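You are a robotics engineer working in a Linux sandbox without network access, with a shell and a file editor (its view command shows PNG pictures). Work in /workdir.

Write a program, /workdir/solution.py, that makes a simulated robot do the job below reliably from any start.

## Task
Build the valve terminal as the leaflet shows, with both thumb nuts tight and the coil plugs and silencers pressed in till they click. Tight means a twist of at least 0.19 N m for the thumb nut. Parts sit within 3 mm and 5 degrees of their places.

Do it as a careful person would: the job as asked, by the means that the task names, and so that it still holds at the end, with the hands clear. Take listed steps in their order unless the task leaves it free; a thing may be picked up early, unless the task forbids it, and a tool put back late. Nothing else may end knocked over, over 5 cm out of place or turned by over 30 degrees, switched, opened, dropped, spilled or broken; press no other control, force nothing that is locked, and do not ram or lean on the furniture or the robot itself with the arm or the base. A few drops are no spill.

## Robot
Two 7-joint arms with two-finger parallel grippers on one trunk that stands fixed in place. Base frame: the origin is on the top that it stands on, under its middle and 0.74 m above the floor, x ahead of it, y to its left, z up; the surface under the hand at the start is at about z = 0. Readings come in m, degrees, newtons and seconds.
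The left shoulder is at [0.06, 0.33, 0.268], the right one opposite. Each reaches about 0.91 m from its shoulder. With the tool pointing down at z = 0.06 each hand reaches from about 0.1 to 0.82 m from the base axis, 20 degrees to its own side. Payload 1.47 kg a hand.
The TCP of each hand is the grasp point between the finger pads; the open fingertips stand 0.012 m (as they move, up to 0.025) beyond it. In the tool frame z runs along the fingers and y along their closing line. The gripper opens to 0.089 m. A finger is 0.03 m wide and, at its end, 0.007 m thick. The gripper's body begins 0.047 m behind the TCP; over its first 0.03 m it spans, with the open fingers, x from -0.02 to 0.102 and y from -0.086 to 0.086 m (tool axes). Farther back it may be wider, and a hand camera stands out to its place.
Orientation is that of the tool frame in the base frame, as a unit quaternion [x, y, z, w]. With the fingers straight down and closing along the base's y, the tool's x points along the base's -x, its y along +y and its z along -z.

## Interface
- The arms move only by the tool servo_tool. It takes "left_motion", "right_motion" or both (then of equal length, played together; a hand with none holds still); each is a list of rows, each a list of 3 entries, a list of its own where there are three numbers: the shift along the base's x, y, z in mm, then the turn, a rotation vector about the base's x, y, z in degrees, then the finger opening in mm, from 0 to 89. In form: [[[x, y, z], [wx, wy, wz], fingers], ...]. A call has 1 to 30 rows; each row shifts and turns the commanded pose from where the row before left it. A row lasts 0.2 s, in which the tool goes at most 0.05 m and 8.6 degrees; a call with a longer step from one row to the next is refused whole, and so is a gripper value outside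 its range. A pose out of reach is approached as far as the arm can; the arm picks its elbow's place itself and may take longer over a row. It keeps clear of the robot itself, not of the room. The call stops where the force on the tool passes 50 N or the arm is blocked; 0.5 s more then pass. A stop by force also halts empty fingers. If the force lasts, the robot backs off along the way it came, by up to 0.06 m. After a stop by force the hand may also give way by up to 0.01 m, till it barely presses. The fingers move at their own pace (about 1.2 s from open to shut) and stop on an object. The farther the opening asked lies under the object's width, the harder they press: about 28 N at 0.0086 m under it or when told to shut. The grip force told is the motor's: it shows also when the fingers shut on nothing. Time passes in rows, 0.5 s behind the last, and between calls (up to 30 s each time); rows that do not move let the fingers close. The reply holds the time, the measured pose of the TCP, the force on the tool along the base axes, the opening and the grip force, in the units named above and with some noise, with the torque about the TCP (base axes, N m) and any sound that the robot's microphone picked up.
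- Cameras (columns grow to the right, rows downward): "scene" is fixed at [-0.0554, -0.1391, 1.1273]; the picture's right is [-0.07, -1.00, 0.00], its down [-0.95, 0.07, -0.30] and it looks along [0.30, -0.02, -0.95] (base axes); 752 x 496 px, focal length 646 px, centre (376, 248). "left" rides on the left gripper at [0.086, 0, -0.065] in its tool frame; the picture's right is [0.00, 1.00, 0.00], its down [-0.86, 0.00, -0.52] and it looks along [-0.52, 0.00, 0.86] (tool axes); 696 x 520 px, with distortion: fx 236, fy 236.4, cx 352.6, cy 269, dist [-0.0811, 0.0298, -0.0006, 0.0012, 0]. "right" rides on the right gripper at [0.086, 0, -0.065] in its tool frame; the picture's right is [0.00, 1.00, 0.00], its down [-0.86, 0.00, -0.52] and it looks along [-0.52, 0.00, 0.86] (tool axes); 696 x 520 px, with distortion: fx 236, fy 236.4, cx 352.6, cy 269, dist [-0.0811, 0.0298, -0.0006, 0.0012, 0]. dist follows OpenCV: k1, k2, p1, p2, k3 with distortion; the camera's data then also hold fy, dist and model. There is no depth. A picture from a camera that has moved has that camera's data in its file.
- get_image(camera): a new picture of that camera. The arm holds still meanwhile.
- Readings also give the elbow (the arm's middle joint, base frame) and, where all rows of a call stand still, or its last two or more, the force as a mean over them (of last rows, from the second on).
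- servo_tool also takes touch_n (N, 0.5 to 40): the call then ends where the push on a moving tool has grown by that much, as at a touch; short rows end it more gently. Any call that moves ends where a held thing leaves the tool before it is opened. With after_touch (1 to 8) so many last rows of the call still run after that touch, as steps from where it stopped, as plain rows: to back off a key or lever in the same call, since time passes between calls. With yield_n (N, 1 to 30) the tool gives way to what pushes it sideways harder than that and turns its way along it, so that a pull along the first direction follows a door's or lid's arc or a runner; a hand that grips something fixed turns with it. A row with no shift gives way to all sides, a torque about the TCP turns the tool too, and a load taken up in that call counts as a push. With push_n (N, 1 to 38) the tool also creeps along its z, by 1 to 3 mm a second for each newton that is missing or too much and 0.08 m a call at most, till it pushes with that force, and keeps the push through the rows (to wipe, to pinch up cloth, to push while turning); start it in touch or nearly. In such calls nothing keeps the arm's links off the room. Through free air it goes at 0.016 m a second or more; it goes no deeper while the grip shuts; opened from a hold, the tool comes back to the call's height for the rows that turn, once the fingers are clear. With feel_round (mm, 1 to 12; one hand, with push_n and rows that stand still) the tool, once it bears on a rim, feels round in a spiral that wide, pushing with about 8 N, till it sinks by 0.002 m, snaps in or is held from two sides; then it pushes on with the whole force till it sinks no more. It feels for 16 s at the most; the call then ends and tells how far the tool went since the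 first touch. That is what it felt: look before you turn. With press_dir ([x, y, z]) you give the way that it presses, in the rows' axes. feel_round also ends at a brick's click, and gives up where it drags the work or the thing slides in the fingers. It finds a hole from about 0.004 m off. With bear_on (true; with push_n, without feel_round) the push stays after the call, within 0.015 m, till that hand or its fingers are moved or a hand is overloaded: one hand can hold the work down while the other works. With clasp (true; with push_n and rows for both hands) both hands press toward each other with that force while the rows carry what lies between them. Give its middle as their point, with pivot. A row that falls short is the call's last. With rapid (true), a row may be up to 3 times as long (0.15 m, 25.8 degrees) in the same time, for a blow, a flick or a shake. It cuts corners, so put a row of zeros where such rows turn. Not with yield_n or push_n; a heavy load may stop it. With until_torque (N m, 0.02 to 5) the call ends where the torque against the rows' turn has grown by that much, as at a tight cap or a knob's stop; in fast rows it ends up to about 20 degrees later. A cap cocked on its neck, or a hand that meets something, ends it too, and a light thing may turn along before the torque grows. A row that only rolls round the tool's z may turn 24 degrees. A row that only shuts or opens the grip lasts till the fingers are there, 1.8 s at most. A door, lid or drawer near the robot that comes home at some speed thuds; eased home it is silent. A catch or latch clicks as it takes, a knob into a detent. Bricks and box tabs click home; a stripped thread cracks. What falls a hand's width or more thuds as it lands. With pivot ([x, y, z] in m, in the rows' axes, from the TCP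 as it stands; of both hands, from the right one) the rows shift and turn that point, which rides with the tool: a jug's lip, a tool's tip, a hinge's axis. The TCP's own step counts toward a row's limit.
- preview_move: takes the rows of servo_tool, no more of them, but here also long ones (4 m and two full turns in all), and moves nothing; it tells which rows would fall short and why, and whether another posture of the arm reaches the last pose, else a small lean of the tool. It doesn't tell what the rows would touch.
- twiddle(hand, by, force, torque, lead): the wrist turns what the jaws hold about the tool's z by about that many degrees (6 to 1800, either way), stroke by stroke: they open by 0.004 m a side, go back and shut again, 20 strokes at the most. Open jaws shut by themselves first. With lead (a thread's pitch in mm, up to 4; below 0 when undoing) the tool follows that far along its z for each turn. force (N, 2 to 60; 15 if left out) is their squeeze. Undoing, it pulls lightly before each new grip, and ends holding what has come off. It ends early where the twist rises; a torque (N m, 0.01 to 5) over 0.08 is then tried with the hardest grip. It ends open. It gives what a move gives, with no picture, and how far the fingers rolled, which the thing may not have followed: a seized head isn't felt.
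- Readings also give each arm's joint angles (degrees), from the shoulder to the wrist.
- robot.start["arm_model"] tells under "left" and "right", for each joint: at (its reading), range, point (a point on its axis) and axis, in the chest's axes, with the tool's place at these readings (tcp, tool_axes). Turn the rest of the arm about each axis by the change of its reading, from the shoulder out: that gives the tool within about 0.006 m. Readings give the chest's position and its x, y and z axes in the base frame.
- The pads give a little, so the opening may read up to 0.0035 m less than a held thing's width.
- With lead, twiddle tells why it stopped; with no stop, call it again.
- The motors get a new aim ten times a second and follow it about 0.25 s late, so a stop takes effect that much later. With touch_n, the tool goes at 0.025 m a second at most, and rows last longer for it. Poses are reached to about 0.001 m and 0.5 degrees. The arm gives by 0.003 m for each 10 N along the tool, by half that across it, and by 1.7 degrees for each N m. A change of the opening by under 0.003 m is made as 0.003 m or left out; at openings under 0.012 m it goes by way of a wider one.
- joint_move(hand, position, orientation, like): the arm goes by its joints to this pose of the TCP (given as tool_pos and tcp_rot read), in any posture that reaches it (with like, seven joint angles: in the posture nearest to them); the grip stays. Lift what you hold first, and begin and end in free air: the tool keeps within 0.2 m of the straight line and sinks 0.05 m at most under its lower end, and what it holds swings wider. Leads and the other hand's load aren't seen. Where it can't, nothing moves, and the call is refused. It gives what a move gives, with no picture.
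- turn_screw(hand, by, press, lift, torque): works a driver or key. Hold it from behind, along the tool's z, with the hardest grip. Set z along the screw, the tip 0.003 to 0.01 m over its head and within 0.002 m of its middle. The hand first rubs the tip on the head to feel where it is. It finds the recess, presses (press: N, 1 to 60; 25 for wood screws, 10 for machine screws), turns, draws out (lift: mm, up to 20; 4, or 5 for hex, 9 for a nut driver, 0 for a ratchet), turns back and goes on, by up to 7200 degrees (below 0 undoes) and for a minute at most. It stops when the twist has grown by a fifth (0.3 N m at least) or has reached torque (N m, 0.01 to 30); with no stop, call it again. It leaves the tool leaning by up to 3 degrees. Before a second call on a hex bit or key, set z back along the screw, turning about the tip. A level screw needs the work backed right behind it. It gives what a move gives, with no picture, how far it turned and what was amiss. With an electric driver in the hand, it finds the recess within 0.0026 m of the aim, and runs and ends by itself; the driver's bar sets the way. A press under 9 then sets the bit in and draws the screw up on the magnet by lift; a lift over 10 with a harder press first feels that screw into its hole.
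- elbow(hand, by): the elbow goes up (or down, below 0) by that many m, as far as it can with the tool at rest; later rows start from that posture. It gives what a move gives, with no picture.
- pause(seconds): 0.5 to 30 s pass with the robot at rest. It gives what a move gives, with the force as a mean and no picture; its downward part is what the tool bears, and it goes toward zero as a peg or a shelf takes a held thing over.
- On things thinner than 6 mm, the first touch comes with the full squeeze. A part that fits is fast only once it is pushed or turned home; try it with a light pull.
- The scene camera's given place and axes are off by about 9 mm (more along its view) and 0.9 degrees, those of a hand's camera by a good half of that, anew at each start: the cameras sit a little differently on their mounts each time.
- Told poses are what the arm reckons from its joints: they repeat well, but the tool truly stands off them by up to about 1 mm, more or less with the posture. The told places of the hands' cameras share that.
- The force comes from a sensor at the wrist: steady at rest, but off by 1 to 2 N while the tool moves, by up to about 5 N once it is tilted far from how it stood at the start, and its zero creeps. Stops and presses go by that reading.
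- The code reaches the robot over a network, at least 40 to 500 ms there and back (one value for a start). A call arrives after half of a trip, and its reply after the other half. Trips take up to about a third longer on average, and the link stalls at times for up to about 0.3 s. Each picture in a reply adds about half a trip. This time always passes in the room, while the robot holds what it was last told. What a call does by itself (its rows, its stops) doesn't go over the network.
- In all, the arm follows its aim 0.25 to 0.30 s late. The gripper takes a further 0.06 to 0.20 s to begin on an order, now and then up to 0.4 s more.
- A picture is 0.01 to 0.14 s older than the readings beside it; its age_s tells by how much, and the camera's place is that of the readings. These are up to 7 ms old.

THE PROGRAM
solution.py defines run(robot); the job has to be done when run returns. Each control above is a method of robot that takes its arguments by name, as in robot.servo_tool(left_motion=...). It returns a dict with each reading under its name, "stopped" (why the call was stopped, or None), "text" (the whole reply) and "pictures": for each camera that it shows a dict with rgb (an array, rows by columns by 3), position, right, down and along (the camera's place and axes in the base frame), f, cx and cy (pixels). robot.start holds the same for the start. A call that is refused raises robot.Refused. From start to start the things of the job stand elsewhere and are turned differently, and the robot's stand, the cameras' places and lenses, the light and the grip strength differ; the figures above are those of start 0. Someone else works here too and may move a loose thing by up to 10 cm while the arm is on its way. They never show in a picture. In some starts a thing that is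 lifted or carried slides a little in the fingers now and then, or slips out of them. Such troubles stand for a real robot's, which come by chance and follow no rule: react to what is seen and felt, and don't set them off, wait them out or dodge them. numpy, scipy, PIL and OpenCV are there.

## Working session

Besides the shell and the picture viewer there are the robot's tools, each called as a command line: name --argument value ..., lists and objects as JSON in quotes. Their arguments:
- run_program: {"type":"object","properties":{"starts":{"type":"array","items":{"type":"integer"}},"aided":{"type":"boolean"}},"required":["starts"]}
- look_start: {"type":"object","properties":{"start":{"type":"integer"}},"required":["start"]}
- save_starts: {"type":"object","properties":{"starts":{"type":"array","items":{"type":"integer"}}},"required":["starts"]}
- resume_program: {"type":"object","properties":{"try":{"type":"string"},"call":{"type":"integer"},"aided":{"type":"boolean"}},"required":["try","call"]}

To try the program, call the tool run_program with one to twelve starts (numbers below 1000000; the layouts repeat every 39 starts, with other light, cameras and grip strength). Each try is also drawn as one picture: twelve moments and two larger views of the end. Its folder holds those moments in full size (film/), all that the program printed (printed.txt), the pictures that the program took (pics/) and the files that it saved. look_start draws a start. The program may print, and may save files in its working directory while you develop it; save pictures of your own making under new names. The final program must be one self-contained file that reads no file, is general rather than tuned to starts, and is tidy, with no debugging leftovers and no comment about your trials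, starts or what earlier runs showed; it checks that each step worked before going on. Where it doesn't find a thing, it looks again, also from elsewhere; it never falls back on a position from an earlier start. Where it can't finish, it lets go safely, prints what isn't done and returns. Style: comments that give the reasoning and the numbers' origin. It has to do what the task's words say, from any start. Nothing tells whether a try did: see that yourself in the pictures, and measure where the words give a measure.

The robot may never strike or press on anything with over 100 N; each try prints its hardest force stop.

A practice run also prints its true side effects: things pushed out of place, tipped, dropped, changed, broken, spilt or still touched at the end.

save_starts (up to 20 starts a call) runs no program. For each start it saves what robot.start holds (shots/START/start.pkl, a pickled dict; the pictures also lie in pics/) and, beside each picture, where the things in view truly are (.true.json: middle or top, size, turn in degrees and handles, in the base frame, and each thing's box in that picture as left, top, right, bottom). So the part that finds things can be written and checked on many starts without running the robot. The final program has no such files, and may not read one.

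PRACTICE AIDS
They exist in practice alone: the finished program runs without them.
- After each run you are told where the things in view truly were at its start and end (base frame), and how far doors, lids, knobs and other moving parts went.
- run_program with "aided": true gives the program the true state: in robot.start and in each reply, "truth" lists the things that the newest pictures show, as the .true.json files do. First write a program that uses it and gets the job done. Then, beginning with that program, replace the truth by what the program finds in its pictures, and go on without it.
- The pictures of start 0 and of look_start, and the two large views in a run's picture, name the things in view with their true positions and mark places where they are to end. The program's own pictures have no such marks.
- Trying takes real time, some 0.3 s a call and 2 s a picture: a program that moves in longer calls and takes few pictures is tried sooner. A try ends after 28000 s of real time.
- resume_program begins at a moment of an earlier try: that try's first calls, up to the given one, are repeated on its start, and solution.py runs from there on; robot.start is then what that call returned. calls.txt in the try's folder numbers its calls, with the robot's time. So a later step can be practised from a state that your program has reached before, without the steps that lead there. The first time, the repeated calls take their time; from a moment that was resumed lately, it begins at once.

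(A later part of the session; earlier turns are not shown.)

```bash
cd /workdir && cat src/50_motion.py src/55_grasps.py
```

```text
# ---------------------------------------------------------------- moving an arm

FLOOR = 70.0  # hands travel above the tallest loose part (59), since parts may have been moved unseen
HOP = np.array([40, 30, 40, 35, 50, 45, 100])  # the longest joint move, joint by joint: a short one needs no detour
STRAIGHT_WRIST = 16.0  # bent less than this, a tool pose hardly tells one posture from another
PARKING = np.array([-80.0, -25, 0, 112, 0, 93, 0])  # folded and swung out to its own side, the hand 400 high
MARGIN = 10.0  # kept from all that is known while travelling
SWEEP = np.array([1, 1, 0.8, 0.8, 0.5, 0.5, 0.25])  # how much room each joint sweeps, against the first
Posture = namedtuple("Posture", "joints cost")


class Space:
    """The room that one arm has while the other stands still."""

    def __init__(self, arm, other, others_joints, solids):
        self.chain = arm.chain
        body = [(np.eye(4), solid) for solid in TRUNK + other.chain.column + other.solids(others_joints)]
        column = [(np.eye(4), solid) for solid in arm.chain.column]
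        self.room, self.column, self.body = Obstacles(solids + body), Obstacles(column), Obstacles(body + column)

    def for_hand(self, tools, spheres, floor=0.0):
        """The clearance of spheres that ride on the tool, for a stack of its poses."""
        placed = carry(tools, spheres)
        height = (placed[..., 2] - placed[..., 3]).min(-1) - floor
        return np.minimum(np.minimum(self.room.clearance(placed), self.column.clearance(placed)), height)

    def for_links(self, joints):
        """The clearance of the arm itself, also from its own hand, for a stack of postures."""
        links, hand = self.chain.arm_spheres(joints), carry(self.chain.tool_poses(joints), HAND_HULL)
        own = length(links[:, :5, None, :3] - hand[:, None, :, :3]) - links[:, :5, None, 3] - hand[:, None, :, 3]
        return np.min([self.room.clearance(links), self.column.clearance(links[:, 5:]) + 35, own.min((1, 2)),
                       (links[..., 2] - links[..., 3]).min(-1) - FLOOR / 2], 0)

    def for_travel(self, joints, spheres):
        return np.minimum(self.for_hand(self.chain.tool_poses(joints), spheres, FLOOR - MARGIN), self.for_links(joints))

    def way_up(self, tool, hand, load):
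        """The nearest pose in free air that a straight move from this one gets to: plumb if it can, else slanting."""
        slants = [Z + 0.8 * turn(angle * Z)[:3, 0] for angle in range(0, 360, 45)]
        for way in [Z] + sorted(slants, key=lambda slant: slant @ tool[:3, 2]):
            tools = np.array([shift(*(rise * way)) @ tool for rise in range(0, 130, 5)])
            both = np.vstack([hand, load])
            passable = np.minimum.accumulate(self.for_hand(tools, hand if way is Z else both)) > 0.4
            free = passable & (self.for_hand(tools, both, FLOOR - MARGIN) > MARGIN + 2)
            if free.any():
                return tools[free.argmax()]
        return None

    def route(self, start, goal, spheres, barred, leeway):
        """Postures to pass by straight joint moves, or None: a tree of such moves grows from either end till the two meet.

        The tool strays no farther than the leeway from the box that its two ends span.
        """
        ends = np.array([start, goal])
        tight, places = self.for_travel(ends, spheres) - 1.5, self.chain.tool_poses(ends)[:, :3, 3]

        def near(postures):
            return (np.abs(self.chain.tool_poses(postures)[:, :3, 3] - places.mean(0)) < np.ptp(places, axis=0) / 2 + leeway).all(1)

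        def advance(here, there):
            """The posture to which a straight move gets: there itself, or one well short of what is in the way."""
            line = np.linspace(here, there, int(np.abs(there - here).max() / 2.5) + 2)
            margins = (tight + 0.1 * length(line[:, None] - ends)).min(1).clip(None, MARGIN)  # an end may be nearer to something
            free = (self.for_travel(line, spheres) > margins) & near(line) & (length(line[:, None] - barred) > 12).all(1)
            return there if free.all() else line[max(free.argmin() - 4, 0)]

        def grow(tree, target):
            """Adds a node, which is the way to it from the root, as near to the target as a move from the nearest one gets."""
            way = min(tree, key=lambda way: length((way[-1] - target) * SWEEP))
            tree.append(way + [advance(way[-1], target)])
            return tree[-1][-1]

        outward, homeward = [[start]], [[goal]]
        detours = (posture for postures in self._detours(ends, spheres) for posture in postures[near(postures)])
        for target, (first, second) in zip(itertools.chain([goal], detours), itertools.cycle([(outward, homeward), (homeward, outward)])):
            reached = grow(first, target)
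            if grow(second, reached) is reached:
                break
        else:
            return None
        path = outward[-1] + homeward[-1][-2::-1]
        for _ in range(2):  # corners are cut from the start on, then from the goal back
            stops = [stop for a, b in zip(path, path[1:]) for stop in (a, (a + b) / 2)] + path[-1:]
            path = stops[:1]
            while len(stops) > 1:
                ahead = next((k for k in range(len(stops) - 1, 1, -1) if advance(stops[0], stops[k]) is stops[k]), 1)
                stops = stops[ahead:]
                path.insert(0, stops[0])
        return path[1:]

    def _detours(self, ends, spheres):
        """Stacks of free postures to head for: over the tool's straight line, then upright ones, then scattered round these."""
        chain, chance = self.chain, np.random.default_rng(0)
        tools, shares, boldness = chain.tool_poses(ends), chance.random((150, 1)), np.linspace(0.1, 1, 150)[:, None]
        between = ends[0] + shares * (ends[1] - ends[0]) + boldness * chance.normal(0, 25, (150, 7))
        targets = chain.tool_poses(between)
        targets[:, :3, 3] = tools[0, :3, 3] + shares * (tools[1] - tools[0])[:3, 3] + 50 * Z + boldness * chance.normal(0, 60, (150, 3))
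        upright = [[swing, shoulder, 0, elbow, 0, 180 - shoulder - elbow, roll] for swing in range(-175, 176, 25)
                   for shoulder, elbow in ((-45, 140), (-35, 130), (-35, 105), (-15, 112), (-10, 85), (10, 95))
                   for roll in np.linspace(*ends[:, 6], 3)]
        plain = np.vstack([chain.solve(raised(tools, height), ends, 12)[0] for height in (50, 110, 200)] + [upright])
        plain = plain[np.argsort(length((plain[:, None] - ends) * SWEEP).sum(1))]
        scattered = np.where(chance.random((900, 1)) < 0.5, chance.choice(ends, 900), chance.choice(plain, 900))
        for postures in chain.solve(targets, between, 6)[0], plain[:60], scattered + chance.normal(0, 30, scattered.shape):
            # With the elbow folded or the shoulder bent further than this, the robot fears for itself.
            postures = postures[(chain.slack(postures) > 3) & (postures[:, 5] > STRAIGHT_WRIST)
                                & (postures[:, 3] < 160) & (np.abs(postures[:, 1]) < 70)]
            yield postures[self.for_travel(postures, spheres) > MARGIN + 8] if len(postures) else postures


class Arm:
    """One arm with its gripper and camera: what it last reported, and its plain moves."""

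    def __init__(self, rig, side):
        self.rig, self.side, self.readings = rig, side, {}
        start = rig.robot.start
        self.chain = Chain(start["arm_model"][side], frame(*start["chest axes"], 1000 * np.array(start["chest position"])))
        self.note(start)
        self.camera = Camera(start["pictures"][side], self.tool)
        self.aim, self.asked = self.tool, WIDEST  # rows go on from what was commanded, not from what was reached
        self.load = np.zeros((0, 4))
        self.parking = PARKING

    def note(self, reply):
        """Takes in a reply's readings; a picture's reply has none."""
        self.readings.update(reply)
        joints, position, quaternion, self.force, self.torque, width = (
            np.array(self.readings[f"{self.side}_{name}"], float)
            for name in ("joint angles", "tool_pos", "tcp_rot", "ft_force", "wrist_torque", "grip_width"))
        self.joints, self.opening, self.tool = joints, 1000 * float(width), shift(*(1000 * position))
        self.tool[:3, :3] = Rotation.from_quat(quaternion).as_matrix()

    @property
    def parked(self):
        return np.abs(self.joints - self.parking).max() < 15

    def solids(self, joints):
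        """Rods round the arm and its hand in a posture, with the 40 mm that the robot keeps between its arms."""
        hand = carry(self.chain.tool_poses(joints[None])[0], HAND_HULL)
        spheres = np.vstack([self.chain.arm_spheres(joints[None])[0], hand]) + (0, 0, 0, 40)
        x, y, z = self.chain.shoulder
        return [rod(x, y, 133, (z - 75, z + 75))] + [rod(x, y, r, (z - 0.8 * r, z + 0.8 * r)) for x, y, z, r in spheres]

    def choose_parking(self, space):
        """Swings the folded arm, in thought, from where it is towards its parking for as long as the room allows."""
        postures = np.linspace(np.r_[self.joints[0], PARKING[1:]], PARKING, 20)
        room = np.minimum.accumulate(space.for_travel(postures, hand_spheres(WIDEST)).clip(None, 25))
        self.parking = postures[room >= room[0]][-1]

    def cover(self, grown):
        """The hand's solids that its own camera sees, in the tool frame."""
        solids = [solid for solid, _ in finger_solids(self.opening)] + [box((-26, 26), (-90, 90), (-100, -40))]
        return [solid._replace(half=solid.half + grown) for solid in solids]

    def view_of(self, reply):
        return View(self.camera, reply["pictures"][self.side], self.opening)

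    def look(self):
        return self.view_of(self.rig.call("get_image", camera=self.side))

    def servo(self, goal=None, pace=25.0, rest=0, **options):
        """Moves the tool in a straight line by rows of pace mm, then rests for some rows; tells why it stopped early."""
        goal = self.aim if goal is None else goal
        step = difference(self.aim, goal)
        count = int(np.ceil(max(length(step[:3]) / pace, length(step[3:]) / 6, not rest)))
        rows = [[(step[:3] / count).tolist(), (step[3:] / count).tolist(), self.asked] for _ in range(count)]
        rows += [[[0, 0, 0], [0, 0, 0], self.asked]] * rest
        for first in range(0, len(rows), 30):
            stopped = self.rig.call("servo_tool", **{self.side + "_motion": rows[first:first + 30]}, **options)["stopped"]
            if stopped:
                break
        miss = difference(self.tool, goal)
        fell_short = length(miss[:3]) > 12 or length(miss[3:]) > 4
        if stopped and "touch_n" in options:  # the commanded pose stays on the rows' line
            self.aim = moved(goal, -step * np.clip(miss[:3] @ step[:3] / max(step[:3] @ step[:3], 1e-9), 0, 1))
        else:
            self.aim = self.tool if stopped or fell_short or "push_n" in options else goal
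        return stopped or ("out of reach" if fell_short and "push_n" not in options else None)

    def press(self, force, **options):
        """Pushes straight down, then eases off till the commanded pose is the true one again."""
        for push, extra in ((force, options), (2, {})):
            self.servo(rest=8, push_n=push, press_dir=[0, 0, -1], **extra)

    def relax(self, unloaded):
        """Gives way to what pushes on the tool, so that nothing springs when the fingers open."""
        for _ in range(2):  # the arm gives by 0.15 mm a newton across the tool, and by twice that along it
            push, along = self.force - unloaded, self.tool[:3, 2]
            self.servo(shift(*(0.15 * (push + (push @ along) * along))) @ self.aim, rest=2)
        self.aim = self.tool

    def go(self, goal, **options):
        """A straight move on which nothing is to be met."""
        if stopped := self.servo(goal, **options):
            raise Setback(f"the hand did not get through ({stopped.split(';')[0]})")

    def grip(self, opening):
        self.asked = float(np.clip(opening, 0, WIDEST))
        self.servo()

    def travel(self, joints, space):
        """Goes to a posture by joint moves; a move that the robot refuses is planned round.

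        A load stays low and near the straight way if it can, so that it does not fall far should it slip.
        """
        spheres, barred = np.vstack([hand_spheres(self.opening), self.load]), np.zeros((0, 7))
        for _ in range(4):
            start, leeways = self.joints, (70, 150, np.inf) if len(self.load) else (np.inf,)
            vias = next(filter(None, (space.route(start, joints, spheres, barred, leeway) for leeway in leeways)), None)
            if not vias:
                raise Setback("no free way for the arm")
            try:
                for via in vias:
                    for hop in np.linspace(start, via, int(np.ceil((np.abs(via - start) / HOP).max())) + 1)[1:]:
                        if not self._jump(hop):
                            raise Setback("the arm was stopped on its way")
                    start = via
                return
            except self.rig.robot.Refused:
                barred = np.vstack([barred, (hop + self.joints) / 2])
        raise Setback("the robot refuses the way")

    def _jump(self, joints):
        goal = self.chain.tool_poses(joints[None])[0]
        reply = self.rig.call("joint_move", hand=self.side, position=(goal[:3, 3] / 1000).tolist(), like=joints.tolist(),
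                              orientation=Rotation.from_matrix(goal[:3, :3]).as_quat().tolist())
        self.aim = self.tool if reply["stopped"] else goal
        return not reply["stopped"]

    def reach(self, targets, space):
        """The easiest posture from which the tool passes through the targets, or None."""
        joints = self.chain.postures(targets[0])
        first, cost = joints, np.zeros(len(joints))
        for target in targets:
            if len(joints):
                joints, arrived = self.chain.solve(target, joints, 8)
                room, spare = space.for_links(joints), self.chain.slack(joints)
                # The servo moves the elbow a little on its own, so postures with room to spare are better.
                cramp = np.maximum(0, 30 - spare) + np.maximum(0, 35 - room) + np.maximum(0, 30 - joints[:, 5])
                cost = cost + cramp / len(targets)
                good = arrived & (spare > 8) & (room > MARGIN) & (joints[:, 5] > STRAIGHT_WRIST)
                first, joints, cost = first[good], joints[good], cost[good]
        if not len(joints):
            return None
        # The servo favours an upright elbow; a wrist that is rolled far takes a wide swing to get to.
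        cost = cost + 0.25 * np.abs(self.chain.elbow_lean(first)) + 0.01 * length(first - self.joints)
        cost = cost + 0.1 * np.maximum(0, np.abs(first[:, [2, 4]]) - 60).sum(1)
        return Posture(first[cost.argmin()], cost.min())


class Rig:
    """The robot with both arms."""

    def __init__(self, robot):
        self.robot = robot
        self.arms = [Arm(self, "left"), Arm(self, "right")]
        self.heard = ""

    def call(self, control, **arguments):
        reply = getattr(self.robot, control)(**arguments)
        for arm in self.arms:
            arm.note(reply)
        self.heard += str(reply.get("heard") or "")
        return reply

    def other(self, arm):
        return self.arms[arm is self.arms[0]]
# ---------------------------------------------------------------- how the parts can be held and how they lie

Grasp = namedtuple("Grasp", "tool width cost")  # the tool's pose in the part's frame
TIP_GAP = 1.8  # left between a fingertip and what the part rests on


def pinch(tip, way, closing, width, costs=(0, 0)):
    """The two grasps whose fingertips point this way and end at tip: the camera may be on either side."""
    way = unit(np.asarray(way, float))
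    return [Grasp(frame(np.cross(y, way), y, way, tip - way * tip_reach(width)), width, cost)
            for y, cost in zip((closing, -closing), costs)]


def slanted(corner, slant, width, cost):
    """A grasp for a part that lies on its -y side and is to stand up, the fingers slant degrees from upright at first.

    The fingertips' lowest corner then is at this (y, z) of the part. The camera has to be on the upper side.
    """
    sine, cosine = np.sin(np.radians(slant)), np.cos(np.radians(slant))
    tip = np.r_[0, corner] + FINGER_HALF * np.array([0, sine, -cosine])
    return [grasp for grasp in pinch(tip, (0, -cosine, -sine), X, width, (cost, cost)) if grasp.tool[1, 0] > 0]


def all_round(solid, closing_axes, gap=TIP_GAP):
    """Grasps of a solid from twelve sides; the slanting ones can turn it from one face on to the next."""
    grasps = []
    for k, angle in itertools.product(closing_axes, np.radians(np.arange(0, 360, 30))):
        i, j = np.eye(3)[[(k + 1) % 3, (k + 2) % 3]]
        way, across = np.cos(angle) * i + np.sin(angle) * j, np.cos(angle) * j - np.sin(angle) * i
        # The fingertips' corners stay short of the faces that they point at.
        deepest = np.minimum(solid.half - gap - FINGER_HALF * np.abs(across), 8)
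        tip = solid.centre + np.sign(way) * (np.abs(way) > 0.1) * deepest
        grasps += pinch(tip, way, np.eye(3)[k], 2 * solid.half[k], [10 + 8 * abs(np.sin(2 * angle)) + solid.half[k] / 4] * 2)
    return grasps


def astride_bar(x, lean):
    """The grasps across the clamp bar at x, with the fingers leaning along it."""
    sine, cosine = np.sin(np.radians(lean)), np.cos(np.radians(lean))
    return pinch((x, 0, TIP_GAP + FINGER_HALF * abs(sine)), (sine, 0, -cosine), Y, 14, [10 + abs(x) / 4 + abs(lean) / 2] * 2)


def touches(lean):
    """Tool poses that set the shut fingertips on the origin: upright with their middle or an end, or leaning with an edge."""
    ways = [(0 * X, x, 0) for x in (0, -10, 10)] if not lean else [
        (lean * X, 0, 7), (-lean * X, 0, -7), (lean * Y, -FINGER_HALF, 0), (-lean * Y, FINGER_HALF, 0)]
    return [turn(yaw * Z) @ DOWN @ turn(tilt) @ shift(-x, -y, -tip_reach(0)) for yaw in range(0, 360, 30) for tilt, x, y in ways]


class Kind:
    """A sort of part: its shape, how many there are, the turns that leave it alike, the ways it can lie, and its grasps."""

    def __init__(self, shape, count, turns, rests, fitting, turning):
        self.shape, self.name, self.count = shape, shape.name, count
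        self.fitting, self.grasps = fitting, fitting + turning
        self.twins = np.array([shift(*shape.middle) @ turn(vector) @ shift(*-shape.middle) for vector in turns])
        self.spheres = np.vstack([spheres_in(solid, 7) for solid in shape.solids if solid.half.min() > 1])
        # Each rest has the part's body over the origin; the first is how it is laid out.
        body = max(shape.solids, key=lambda solid: solid.half.prod())
        tipped = [turn(vector) @ shift(*-body.centre) for vector in rests]
        self.rests = [raised(pose, -apply(pose, shape.edge_points)[:, 2].min()) for pose in tipped]

    def twin_near(self, pose, other):
        """Of the poses that look like this one, the one turned most like the other."""
        poses = pose @ self.twins
        return poses[(poses[:, :3, :3] * other[:3, :3]).sum((1, 2)).argmax()]

    def holds(self):
        """For each rest and each grasp, whether the hand keeps off the table."""
        placed = [carry(np.array(self.rests)[:, None] @ self.twins @ grasp.tool, hand_spheres(grasp.width)) for grasp in self.grasps]
        return np.column_stack([(spheres[..., 2] - spheres[..., 3]).min(-1).max(-1) > 0.4 for spheres in placed])

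    def turns_needed(self):
        """For each rest, how often a part has to be put down on another side before it can be fitted."""
        needed = np.where(self.holds[:, :len(self.fitting)].any(1), 0, 9)
        for _ in self.rests:
            needed = np.minimum(needed, np.where(self.holds @ self.holds.T, needed + 1, 9).min(1))
        return needed


def valve_kind(shape):
    # Between fitted neighbours the gap is 14 wide: the fingers' thin ends go between the bodies, ahead of the coils.
    fitting = pinch((0, -11, 16), -Z, X, 22, (12, 0))
    return Kind(shape, 2, [0 * Z], [0 * Z, 90 * Y, -90 * Y, -90 * X, 90 * X, 143 * X], fitting, all_round(shape.solids[0], (0, 1)))


QUARTERS = [90 * k * Z for k in range(4)]
ROUND = [15 * k * Z for k in range(24)]
WHITE, BLUE = valve_kind(WHITE_VALVE), valve_kind(BLUE_VALVE)
BLANK = Kind(BLOCK, 1, [0 * Z, 180 * Z], [0 * Z, 90 * Y, 90 * X], pinch((0, -11, 16), -Z, X, 22, (12, 0)),
             all_round(BLOCK.solids[0], (0, 1)))
# Behind the fitted bar only station 4 has no coil, so that is where a finger has room.
CLAMP = Kind(BAR, 1, [0 * Z, 180 * Z], [0 * Z], pinch((STATIONS[3], 0, TIP_GAP), -Z, Y, 14, (6, 0)),
             [grasp for x in (-90, -60, -20, 0, 20, 60, 90) for lean in (0, -25, 25, -50, 50) for grasp in astride_bar(x, lean)])
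# A nut can also lie tilted, on the rims of its hub and its knurl. The pads meet it only along a line, so they go deep.
THUMB = Kind(NUT, 2, ROUND, [0 * Z, 90 * X, 180 * X, 38 * X], pinch((0, 0, 3), -Z, Y, 24.6)[:1],
             all_round(NUT.bounds, (0,), gap=0.8) + pinch((0, -9, 8.5), -Y, Z, 17, (25, 25)))
# Where a lying plug or silencer has no room at its sides, it can be taken by its ends.
COIL_PLUG = Kind(PLUG, 4, QUARTERS, [90 * X, 0 * Z, 180 * X],
                 slanted((TIP_GAP - 9, 17), 55, 18, 0) + slanted((TIP_GAP - 9, 21), 45, 18, 3) + pinch((0, 0, 6), -Z, X, 18)[:1],
                 all_round(PLUG.solids[0], (0,)) + pinch((0, TIP_GAP - 9, 13.5), -Y, Z, 27, (25, 25)))
MUFFLER = Kind(SILENCER, 2, ROUND, [93 * X, 180 * X],
               slanted((TIP_GAP - 7.7, 33), 55, 15.4, 0) + slanted((TIP_GAP - 7.7, 37), 45, 15.4, 3),
               all_round(rod(0, 0, 7.7, (20.4, 49.5)), (0,)) + pinch((0, -5, 24.8), -Y, Z, 49.5, (25, 25)))
STAND = Kind(HOLDER, 1, [0 * Z, 180 * Z], [0 * Z], [], [])
KINDS = [WHITE, BLUE, BLANK, CLAMP, THUMB, COIL_PLUG, MUFFLER, STAND]
```

```bash
cd /workdir && cat src/60_plans.py src/65_manifold.py src/68_reading.py
```

```text
# ---------------------------------------------------------------- planning a part's way

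# How an arm gets at a part: the part's pose as the grasp takes it, the opening of the fingers,
# the tool's pose in free air from which it comes down, and the arm's posture up there.
Access = namedtuple("Access", "pose opening hover joints cost")
Move = namedtuple("Move", "arm grasp pick place fits")
Drag = namedtuple("Drag", "arm access way cost")


class Thing:
    """A part at a pose, with how sharply and how surely it was last seen there.

    One picture tells the pose of a part that lies flat on the table. One that may have fallen is unsure
    till it has been studied from several sides, which counts as sharper than any one picture.
    """

    def __init__(self, kind, pose):
        self.kind, self.pose = kind, pose
        self.fitted, self.height = False, 0.0  # whether it is on its place, and how high over its seat
        self.sharpness, self.trust, self.inspected, self.unsure = 0.0, 0.0, False, False

    @property
    def studied(self):
        return self.sharpness == np.inf

    def gap_to(self, pose):
        """How far the part's middle is shifted (mm), and the part turned (degrees), from a pose or one that looks like it."""
        to_middle = shift(*self.kind.shape.middle)
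        step = difference(pose @ to_middle, self.kind.twin_near(self.pose, pose) @ to_middle)
        return length(step[:3]), length(step[3:])

    @property
    def middle(self):
        return apply(self.pose, self.kind.shape.middle)

    @property
    def solids(self):
        return [(self.pose, solid) for solid in self.kind.shape.solids]


class Bench:
    """What is known to stand on the table, and the ways to move a part among it."""

    def __init__(self, rig):
        self.rig, self.things = rig, []
        self.manifold = None
        self.fixtures = []  # posed solids besides the manifold: the leaflet, the wall and the side tables
        self.body = [(np.eye(4), solid) for solid in TRUNK + [solid for arm in rig.arms for solid in arm.chain.column]]
        self.barred = []  # arms with tool poses that turned out not to work

    def solids(self, without=None):
        posed = self.fixtures + [solid for thing in self.things if thing is not without for solid in thing.solids]
        return posed + [(self.manifold, solid) for solid in MANIFOLD.solids if self.manifold is not None]

    def loose(self, kind):
        return [thing for thing in self.things if thing.kind is kind and not thing.fitted]

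    def missing(self, kind):
        return sum(thing.kind is kind for thing in self.things) < kind.count

    def space(self, arm, without=None, parked=False, extra=()):
        other = self.rig.other(arm)
        return Space(arm, other, other.parking if parked else other.joints, self.solids(without) + list(extra))

    def send(self, arm, joints, opening=None):
        """Takes an arm to a posture, with the other one out of its way."""
        other = self.rig.other(arm)
        if not other.parked:
            other.travel(other.parking, self.space(other))
        if opening is not None and abs(opening - arm.asked) > 0.5:
            arm.grip(opening)
        arm.travel(joints, self.space(arm))

    @contextlib.contextmanager
    def barring(self, arm, tool):
        """After a setback in this block, the arm is not sent to this pose of the tool again."""
        try:
            yield
        except Setback:
            self.barred.append((arm.side, tool))
            raise

    def access(self, arm, space, kind, grasp, poses, gaps, tries=3):
        """The cheapest way for an arm to get a grasp on to a part in one of some poses, or None.

        The gaps are what the fingers may stand open on each side of the part, the wider ones preferred.
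        """
        tools, options = poses @ grasp.tool, []
        usable = space.for_hand(tools, hand_spheres(grasp.width)) > 0.4
        for side, tool in self.barred:
            usable &= (side != arm.side) | (length(difference(np.broadcast_to(tool, tools.shape), tools)) > 20)
        rows = np.flatnonzero(usable)
        for gap in gaps:
            if len(rows):
                spheres = hand_spheres(grasp.width + 2 * gap)
                way = np.array([raised(tools[rows], height) for height in (0, 6, 14, LIFT)])
                room = space.for_hand(way, spheres, -np.inf).min(0)
                cost = 2 * (gaps[0] - gap) + 3 * np.maximum(0, 7 - room)
                cost += np.maximum(0, 22 - space.body.clearance(carry(way, spheres)).min(0))
                options += [(c, row, grasp.width + 2 * gap) for c, row, r in zip(cost, rows, room) if r > 0.4]
                rows = rows[room < 7]
        # Worth trying first are the poses that lean the hand towards its shoulder and keep its roll joint free.
        outward = unit((tools[:, :3, 3] - arm.chain.shoulder) * (1, 1, 0))
        awkward = -10 * (outward * tools[:, :3, 2]).sum(1) + 20 * np.maximum(0, -(outward * tools[:, :3, 0]).sum(1) - 0.75)
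        load, found = carry(inverse(grasp.tool), kind.spheres), []
        for cost, row, opening in sorted(options, key=lambda option: option[0] + awkward[option[1]])[:tries]:
            above = raised(tools[row], LIFT)
            hover = space.way_up(above, hand_spheres(opening), load)
            if posture := hover is not None and arm.reach([hover, above, tools[row]], space):
                found.append(Access(poses[row], opening, hover, posture.joints, cost + posture.cost))
        return min(found, key=lambda access: access.cost, default=None)

    def plan(self, thing, goal, put_downs=(0, 1, 2, 3)):
        """The first move of a part's way to its goal, on which it is put down as seldom as may be, of the numbers given."""
        kind = thing.kind
        spaces = {arm: self.space(arm, thing, parked=True) for arm in self.rig.arms}
        # A part's way leads from stop to stop: "here", "goal", or a rest on an open spot of the table.
        stops = self.stops(thing)
        poses = {"here": thing.pose, "goal": goal, **stops}

        @functools.cache
        def access(arm, index, stop):
            gaps = RELEASE_GAPS if stop == "goal" else PICK_GAPS
            return self.access(arm, spaces[arm], kind, kind.grasps[index], poses[stop] @ kind.twins, gaps)

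        def move(arm, index, start, end):
            if access(arm, index, start) and access(arm, index, end):
                return Move(arm, kind.grasps[index], access(arm, index, start), access(arm, index, end), end == "goal")
            return None

        @functools.cache
        def onward(start, count, limit):
            """The first move of a way with so many put-downs, on which nothing but the first pick is more awkward than the limit."""
            if not count:
                moves = [move(arm, index, start, "goal") for arm in spaces for index in range(len(kind.fitting))]
                return min((each for each in moves if each and move_cost(each) < limit), key=move_cost, default=None)
            useful = kind.holds & (kind.turns_needed < count)[:, None]
            picks = [(kind.grasps[index].cost + pick.cost, arm, index) for arm in spaces for index in np.flatnonzero(useful.any(0))
                     if (pick := access(arm, index, start)) and (start == "here" or pick.cost < limit / 2)]
            for _, arm, index in sorted(picks, key=lambda pick: pick[0])[:4]:
                for end in stops:
                    first = useful[end[0], index] and move(arm, index, start, end)
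                    if first and first.place.cost + swing(first) < limit / 2 and onward(end, count - 1, limit):
                        return first
            return None

        direct = onward("here", 0, np.inf) if 0 in put_downs else None
        if direct:
            staged = move_cost(direct) > AWKWARD and 1 in put_downs and onward("here", 1, AWKWARD)
            return staged if staged and move_cost(staged) + AWKWARD / 2 < move_cost(direct) else direct
        ways = (onward("here", count, limit) for count in put_downs if count for limit in (AWKWARD, 2 * AWKWARD))
        return next(filter(None, ways), None)

    def plan_drag(self, thing):
        """For a part that no grasp gets at, a way to slide it into the open with the shut fingertips on its top; or None."""
        half, own = thing.kind.shape.bounds.half, Obstacles(thing.solids)
        over = thing.middle + 100 * Z + np.outer((0, -0.4, 0.4), thing.pose[:3, half.argmax()] * half.max())
        tops = [eye - (depth - 1) * Z for eye in over if np.isfinite(depth := own.cast(eye, -Z[None])[0][0])]
        ways = np.array([far * spoke(angle) for far in (20, 40, 70) for angle in steps_along(np.pi, 0.4)])
        slides = np.array([[shift(*(share * way)) for share in np.linspace(0, 1, 9)] for way in ways])
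        # A part lies in the open when the fingers have 30 mm round it and the hand, 95 mm higher up, has 120.
        posed, spheres = self.solids(thing) + self.body, carry(slides @ thing.pose, thing.kind.spheres)
        room = Obstacles(posed).clearance(spheres, 30)
        openness = 2 * room + Obstacles(posed + [(self.manifold, SKYLINE)]).clearance(spheres + (0, 0, 95, 0), 120)
        gain = (room >= np.minimum(room[:, :1] - 0.3, 4)).all(1) * (openness[:, -1] - openness[:, 0] - 0.1 * length(ways))
        drags = []
        for lean, arm in itertools.product((0, 25, 45), self.rig.arms):
            space = self.space(arm, parked=True)
            tools = np.array([shift(*top) @ touch for top in tops for touch in touches(lean)])
            access = self.access(arm, space, thing.kind, Grasp(np.eye(4), 0, 0), tools, (0,), tries=16)
            for k in np.argsort(-gain)[:12] if access else ():
                path = slides[k] @ access.pose
                passable = gain[k] > 3 and self.space(arm, thing, parked=True).for_hand(path, hand_spheres(0)).min() > 0.4
                if passable and arm.reach([access.hover, access.pose, path[-1]], space):
                    # Flat on the part, the fingertips hold it far better than with an edge.
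                    drags.append(Drag(arm, access, ways[k], access.cost + 0.6 * lean - 0.5 * gain[k]))
                    break
        return min(drags, key=lambda drag: drag.cost, default=None)

    def hemmed_in(self, thing, later):
        """Whether a hand would have no easy way to a part if these posed solids stood there as well."""
        kind, spaces = thing.kind, [(arm, self.space(arm, thing, parked=True, extra=later)) for arm in self.rig.arms]
        ways = (self.access(arm, space, kind, grasp, thing.pose @ kind.twins, PICK_GAPS) for grasp in kind.grasps for arm, space in spaces)
        return not any(access and access.cost < AWKWARD / 2 for access in ways)

    def lodgings(self, thing, move):
        """A few ways to put down a held part that cannot go where it was to: on open spots, lastly where it was taken from."""
        space, stops = self.space(move.arm, parked=True), self.stops(thing)
        ways = (self.access(move.arm, space, thing.kind, move.grasp, stops[stop] @ thing.kind.twins, PICK_GAPS)
                for stop in sorted(stops, key=lambda stop: thing.kind.turns_needed[stop[0]]))
        return itertools.chain(itertools.islice((way for way in ways if way and way.cost < AWKWARD / 2), 2), [move.pick])

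    def stops(self, thing):
        """A part's poses on open spots of the table, by its rest, the spot and its heading."""
        return {(order, tuple(spot), yaw): shift(*spot) @ turn((heading(self.manifold) + yaw) * Z) @ rest
                for spot in self.free_spots(thing) for yaw in (0, 180, 45, 225, 90, 270, 135, 315)
                for order, rest in enumerate(thing.kind.rests)}

    def free_spots(self, thing, count=5):
        """Open places on the table to put a part down, at an easy reach and not far from where it is."""
        grid = apply(self.manifold, np.array(list(itertools.product(range(-440, 441, 20), range(-260, 121, 20), [0]))))
        radius = length(thing.kind.shape.bounds.half[:2])
        probes = np.column_stack([grid + 10 * Z, np.full(len(grid), radius)])[:, None]
        room = Obstacles(self.solids(thing) + self.body).clearance(probes, 90)
        reaches = np.array([length((grid - arm.chain.shoulder)[:, :2]) for arm in self.rig.arms])
        cost = 0.1 * length(grid - thing.middle) - room + 0.4 * np.maximum(0, np.abs(reaches - 480) - 110).sum(0)
        cost[(room < 15) | (length(grid - thing.middle) < 30)] = np.inf
        spots = []
        while len(spots) < count and np.isfinite(cost.min()):
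            spots.append(grid[cost.argmin()])
            cost[length(grid - spots[-1]) < 90] = np.inf
        return spots


def swing(move):
    """The cost of the change of posture in a move; a large one cannot be made with the hand kept low."""
    return np.interp(length(move.pick.joints - move.place.joints), (0, 140, 400), (0, 3, 45))


def move_cost(move):
    return move.grasp.cost + move.pick.cost + move.place.cost + swing(move)


AWKWARD = 56.0  # a move that costs more is cramped enough to prefer putting the part down on the way
LIFT = 25.0  # the last stretch down to a part, and the first one up, is always plumb
PICK_GAPS, RELEASE_GAPS = (10, 6, 3.5), (3, 2)
# ---------------------------------------------------------------- finding the manifold and measuring the cameras

def spot_manifold(view, yaws):
    """The manifold's rough pose by its five dark gaskets, sought in the picture redrawn from above; None if they don't show."""
    cell, half, centre = 3.0, 190, 330 * X  # the stations then lie 12 cells apart
    steps = np.arange(-half, half + 1) * cell
    pixels = view.pixels(np.stack([*np.meshgrid(steps, steps), np.full((len(steps),) * 2, DECK)], -1) + centre)
    top = view.sample(np.log(view.rgb.mean(2) + 5), pixels)

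    def best(yaws, scales):
        found = []
        for yaw, scale in itertools.product(yaws, scales):
            spin = cv2.getRotationMatrix2D((half, half), yaw, 1 / scale)
            turned = cv2.warpAffine(top, spin, top.shape, borderMode=cv2.BORDER_REPLICATE)
            gasket, deck = cv2.blur(turned, (7, 17)), cv2.blur(turned, (5, 17))
            sides = np.array([np.roll(deck, at + side, 1) - np.roll(gasket, at, 1) for at in range(-24, 25, 12) for side in (-6, 6)])
            _, contrast, _, middle = cv2.minMaxLoc(np.minimum(sides.mean(0), sides.min(0) + 0.3))
            found.append((contrast, yaw, scale, middle))
        return max(found)

    # A camera that sits up to 20 mm off its told place shows the pattern up to a tenth larger or smaller.
    rough = best(yaws, (0.95, 1.05))[1]
    contrast, yaw, scale, middle = best(rough + np.arange(-3.0, 4), np.arange(0.89, 1.12, 0.02))
    if contrast < 0.55:  # the gaskets are darker than the deck by 0.7 to 1 in log brightness
        return None
    pose = shift(*centre) @ turn(yaw * Z) @ shift(*((np.array(middle) - half) * cell * scale))
    return shift(*((view.eye - apply(pose, DECK * Z)) * (1 - 1 / scale))) @ pose


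def right_way_round(view, pose):
    """The gaskets look the same from both sides; the blue ports are at the back."""
    def blueness(candidate):
        rims = [(x + 6 * np.cos(a), y + 6 * np.sin(a), PORT_TOP) for x, y in PORTS for a in range(6)]
        pixels = view.pixels(apply(candidate, rims))
        rgb = view.sample(view.rgb, pixels[None])[0] + 5
        return (np.log(rgb[:, 2] / rgb[:, 0]).clip(0) * view.shows(pixels)).sum()

    return max((pose, pose @ turn(180 * Z)), key=blueness)


# One picture's measure of the manifold: the pose in the camera's frame, and the information on it in base axes.
Sighting = namedtuple("Sighting", "view seen information")


def sight_manifold(view, cover, known):
    """Measures the manifold in one picture; a known pose, if there is one, narrows the search for its heading."""
    pose = spot_manifold(view, np.arange(-180.0, 0, 4) if known is None else [heading(known)])
    if pose is None:
        return None
    pose = right_way_round(view, pose) if known is None else pose
    # The gaskets alone come first: the many parallel edges round the deck are easily taken for each other.
    prior = stiffness((20, 20, 20, 0.7, 0.7, 5))
    pose = fit_pose(GASKETS, pose, [(view, cover)], prior, (4, 3, 3, 2, 2))
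    pose = fit_pose(MANIFOLD, pose, [(view, cover)], prior, (2.5, 2.5, 2, 2, 1.5, 1.5))
    match = match_edges(view, MANIFOLD, pose, cover, 1.5)
    if (match.weights * (np.abs(match.misses) < 0.6)).sum() < max(200, 0.5 * len(match.misses)):
        return None
    information = normal_equations(match, pose[:3, 3], 1.5)[0] + 1e-3 * np.eye(6)
    # The arm truly stands up to 1 mm off its told pose, which no number of edge points averages out.
    doubt = np.linalg.inv(information) + np.diag(np.square([0.5, 0.5, 0.5, 0.2, 0.2, 0.1]))
    # Glare widens bright faces by a fraction of a pixel, which shows as an error in range: 0.5 mm at 250, 3 at 600.
    sight_line = pose[:3, 3] - view.eye
    doubt[:3, :3] += np.outer(sight_line, sight_line) * (8e-6 * length(sight_line)) ** 2
    return Sighting(view, inverse(view.pose) @ pose, np.linalg.inv(doubt))


def calibrate(cameras, sightings):
    """Sets the cameras' mounts so that all sightings show one manifold that stands on the table, and gives its pose."""
    first = sightings[0].view.pose @ sightings[0].seen
    weights = [np.linalg.cholesky(sighting.information).T for sighting in sightings]

    def settle(values):
        for camera, step in zip(cameras, values[3:].reshape(-1, 6)):
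            camera.mount = moved(camera.told_mount, step)
        return shift(first[0, 3] + values[0], first[1, 3] + values[1]) @ turn((heading(first) + values[2]) * Z)

    def misses(values):
        pose = settle(values)
        rows = [weight @ difference(pose, s.view.pose @ s.seen) for s, weight in zip(sightings, weights)]
        softened = [row / (1 + (length(row) / 6) ** 2) ** 0.25 for row in rows]  # one bad fit must not spoil the rest
        return np.concatenate(softened + [values[3:] / np.tile([10, 10, 10, 0.7, 0.7, 0.7], len(cameras))])

    return settle(least_squares(misses, np.zeros(3 + 6 * len(cameras))).x)
# ---------------------------------------------------------------- finding parts in a picture

# The materials that betray a part on the table, the least patch of them (mm2) that counts, and the parts that may be behind it.
SEEDS = [(("red",), 150, [CLAMP]), (("blue",), 60, [BLUE]), (("orange", "brown", "brass"), 50, [COIL_PLUG, MUFFLER, THUMB]),
         (("light", "dark", "black"), 150, [WHITE, BLUE, BLANK, STAND])]
# The one material by which a part gives itself away on other ground than the table.
TELLTALE = {WHITE: "black", BLUE: "blue", BLANK: "black", CLAMP: "red", THUMB: "brass", COIL_PLUG: "orange", MUFFLER: "brown"}
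ON_TABLE = stiffness((3, 3, 0.01, 0.01, 0.01, 8))


def refine(view, thing, cover, prior):
    """Fits a thing to the edges, which may lie up to 2.2 mm off at first, and gives their support."""
    shape, reach = thing.kind.shape, max(2, 2.2 * view.scale(thing.middle))
    thing.pose = fit_pose(shape, thing.pose, [(view, cover)], prior, np.geomspace(reach, 1.5, 5))
    return support(shape, thing.pose, [(view, cover)])


def identify(evidence, patch, kinds, upset, level=0.0):
    """The part of one of these kinds, lying on this level, that best explains a patch, and its support.

    A part is taken to lie as it was laid out unless the picture clearly says otherwise or its kind is among the upset.
    """
    view, chance, found = evidence.view, np.random.default_rng(0), []
    for kind in kinds:
        shape = kind.shape
        for order, rest in enumerate(raised(np.array(kind.rests), level)):
            odds, count = (1, 400) if order == 0 else (0.95, 400) if kind in upset else (0.75, 120)
            # Each guess lays some point of the part, turned some way, on some pixel of the patch.
            guesses = np.column_stack([np.zeros((count, 2)), np.linspace(0, 360, count)])
            points = apply(planar(guesses) @ rest, chance.choice(shape.face_points, (count, 1)))[:, 0]
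            rays = evidence.rays[chance.choice(patch, count)]
            guesses[:, :2] = (view.eye + rays * (points - view.eye)[:, 2:] / rays[:, 2:] - points)[:, :2]
            best, area = climb(lambda values: evidence.weigh(shape, planar(values) @ rest)[0], guesses,
                               np.abs(rest[:3, :3]) @ shape.bounds.half, flips=True)
            found.append((odds * area, Thing(kind, planar(best[None])[0] @ rest)))
    found.sort(key=lambda each: -each[0])
    cover = Obstacles(evidence.posed)
    rivals = [(area, thing, refine(view, thing, cover, ON_TABLE)) for area, thing in found[:3] if area >= 0.7 * max(found[0][0], 0)]
    return max(rivals, key=lambda rival: rival[0] * (0.5 + rival[2]), default=(0, None, 0))[1:]


def detect(evidence, wanted, upset):
    """The parts of the wanted kinds that a picture shows besides its known scene, the largest patches taken first."""
    found, tried = [], {colours: np.zeros(len(evidence.rays), bool) for colours, _, _ in SEEDS}
    for _ in range(24):
        patches = [(area, patch, colours, kinds) for colours, least, kinds in SEEDS if wanted.intersection(kinds)
                   for area, patch in evidence.patches(colours) if area > least and tried[colours][patch].mean() < 0.5]
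        if not patches:
            break
        _, patch, colours, kinds = max(patches, key=lambda each: each[0])
        tried[colours][patch] = True
        thing, backing = identify(evidence, patch, [kind for kind in kinds if kind in wanted], upset)
        if thing:
            seen = evidence.appraise(thing.kind.shape, thing.pose)
            room = Obstacles(evidence.posed).clearance(carry(thing.pose, thing.kind.spheres))
            # True parts fit by 0.4 to 0.85 with a support of 0.5 to 1; shadows and slivers of other things fail in one of these.
            if min(seen.fit / 0.25, backing / 0.4, (seen.fit + backing) / 0.9, seen.share / 0.4) > 1 and room > -4:
                thing.sharpness, thing.trust = seen.sharpness, seen.fit + backing + min(seen.sharpness, 1)
                evidence.paint(thing.solids)
                found.append(thing)
    return found


def laid_flat(kind, pose):
    """The pose of the rest on the table that a pose is close to, or None."""
    ups = (np.array(kind.rests)[:, None] @ kind.twins).reshape(-1, 4, 4)[:, 2]
    up, middle = ups[(ups[:, :3] @ pose[2, :3]).argmax()], apply(pose, kind.shape.middle)
    lean, height = np.cross(pose[:3, :3] @ up[:3], Z), up @ np.append(kind.shape.middle, 1)
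    if length(lean) > min(0.3, 4 / length(kind.shape.bounds.half)) or abs(middle[2] - height) > 2.5:
        return None
    flat = turn(np.degrees(np.arcsin(length(lean))) * unit(lean)) @ pose
    return shift(*(np.append(middle[:2], height) - apply(flat, kind.shape.middle))) @ flat


def reconstruct(evidences, kind, point):
    """The part of a kind that several pictures show round a point, however it lies and on whatever; None if they show none."""
    shape, scene, chance = kind.shape, Obstacles(evidences[0].posed), np.random.default_rng(0)
    sights = [(evidence.view, Obstacles(evidence.posed)) for evidence in evidences]
    # The part lies where the pictures' patches of its colours meet.
    cells = point * (1, 1, 0) + np.mgrid[-68:69:4, -68:69:4, 4:130:4].reshape(3, -1).T
    votes = sum(np.max([evidence.judge(apply(inverse(evidence.view.pose), cells), colour)[1] for colour in set(shape.face_colours)], 0)
                for evidence in evidences).reshape(35, 35, -1)
    cells = cells[np.argsort(-uniform_filter(votes, 3).ravel())[:100]]
    skin = np.column_stack([shape.edge_points, np.zeros(len(shape.edge_points))])[::len(shape.edge_points) // 120]

    def merit(poses):
        """What a pose explains, less for each mm by which it floats or is sunk into something."""
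        explained, _, whole = np.sum([evidence.weigh(shape, poses) for evidence in evidences], 0)
        return explained - 0.04 * whole * np.maximum(0, np.abs(scene.clearance(carry(poses, skin), 8)) - 1)

    found = []
    for rest in kind.rests + [np.eye(4)]:
        centred = shift(*-apply(rest, shape.middle)) @ rest
        guesses = np.column_stack([np.zeros((400, 2)), np.linspace(0, 360, 400),
                                   chance.normal(0, 25, (400, 2)) * chance.random((400, 1)) ** 2, np.zeros(400)])
        guesses[:, [0, 1, 5]] = chance.choice(cells, 400) - 0.7 * apply(spatial(guesses) @ centred, chance.choice(shape.face_points, (400, 1)))[:, 0]
        best, area = climb(lambda values: merit(spatial(values) @ centred), guesses,
                           np.abs(rest[:3, :3]) @ shape.bounds.half, np.geomspace(4, 0.6, 14), flips=True)
        found.append((area, spatial(best[None])[0] @ centred))
    poses = [fit_pose(shape, pose, sights, stiffness((2, 2, 2, 6, 6, 6)), (3, 3, 2, 2, 1.5, 1.5))
             for _, pose in sorted(found, key=lambda each: -each[0])[:3]]
    flats = [fit_pose(shape, flat, sights, ON_TABLE, (2, 2, 1.5, 1.5)) for pose in poses if (flat := laid_flat(kind, pose)) is not None]
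    backings, merits = np.array([support(shape, pose, sights) for pose in poses + flats]), merit(np.array(poses + flats))
    # A pose that is free in all six ways fits better by chance alone, and needs something besides the table to lean on.
    propped = Obstacles(evidences[0].posed[1:]).clearance(carry(np.array(poses), skin)) < 2.5
    best = (merits * (0.5 + backings) * np.append(np.where(propped, 0.85, 0.65), np.ones(len(flats)))).argmax()
    thing = Thing(kind, (poses + flats)[best])
    _, judged, whole = np.sum([evidence.weigh(shape, thing.pose[None]) for evidence in evidences], 0)[:, 0]
    thing.sharpness, fit = np.inf, merits[best] / max(judged, 1)
    return thing if min(fit / 0.15, backings[best] / 0.35, (fit + backings[best]) / 0.8, judged / whole / 0.25) > 1 else None
```

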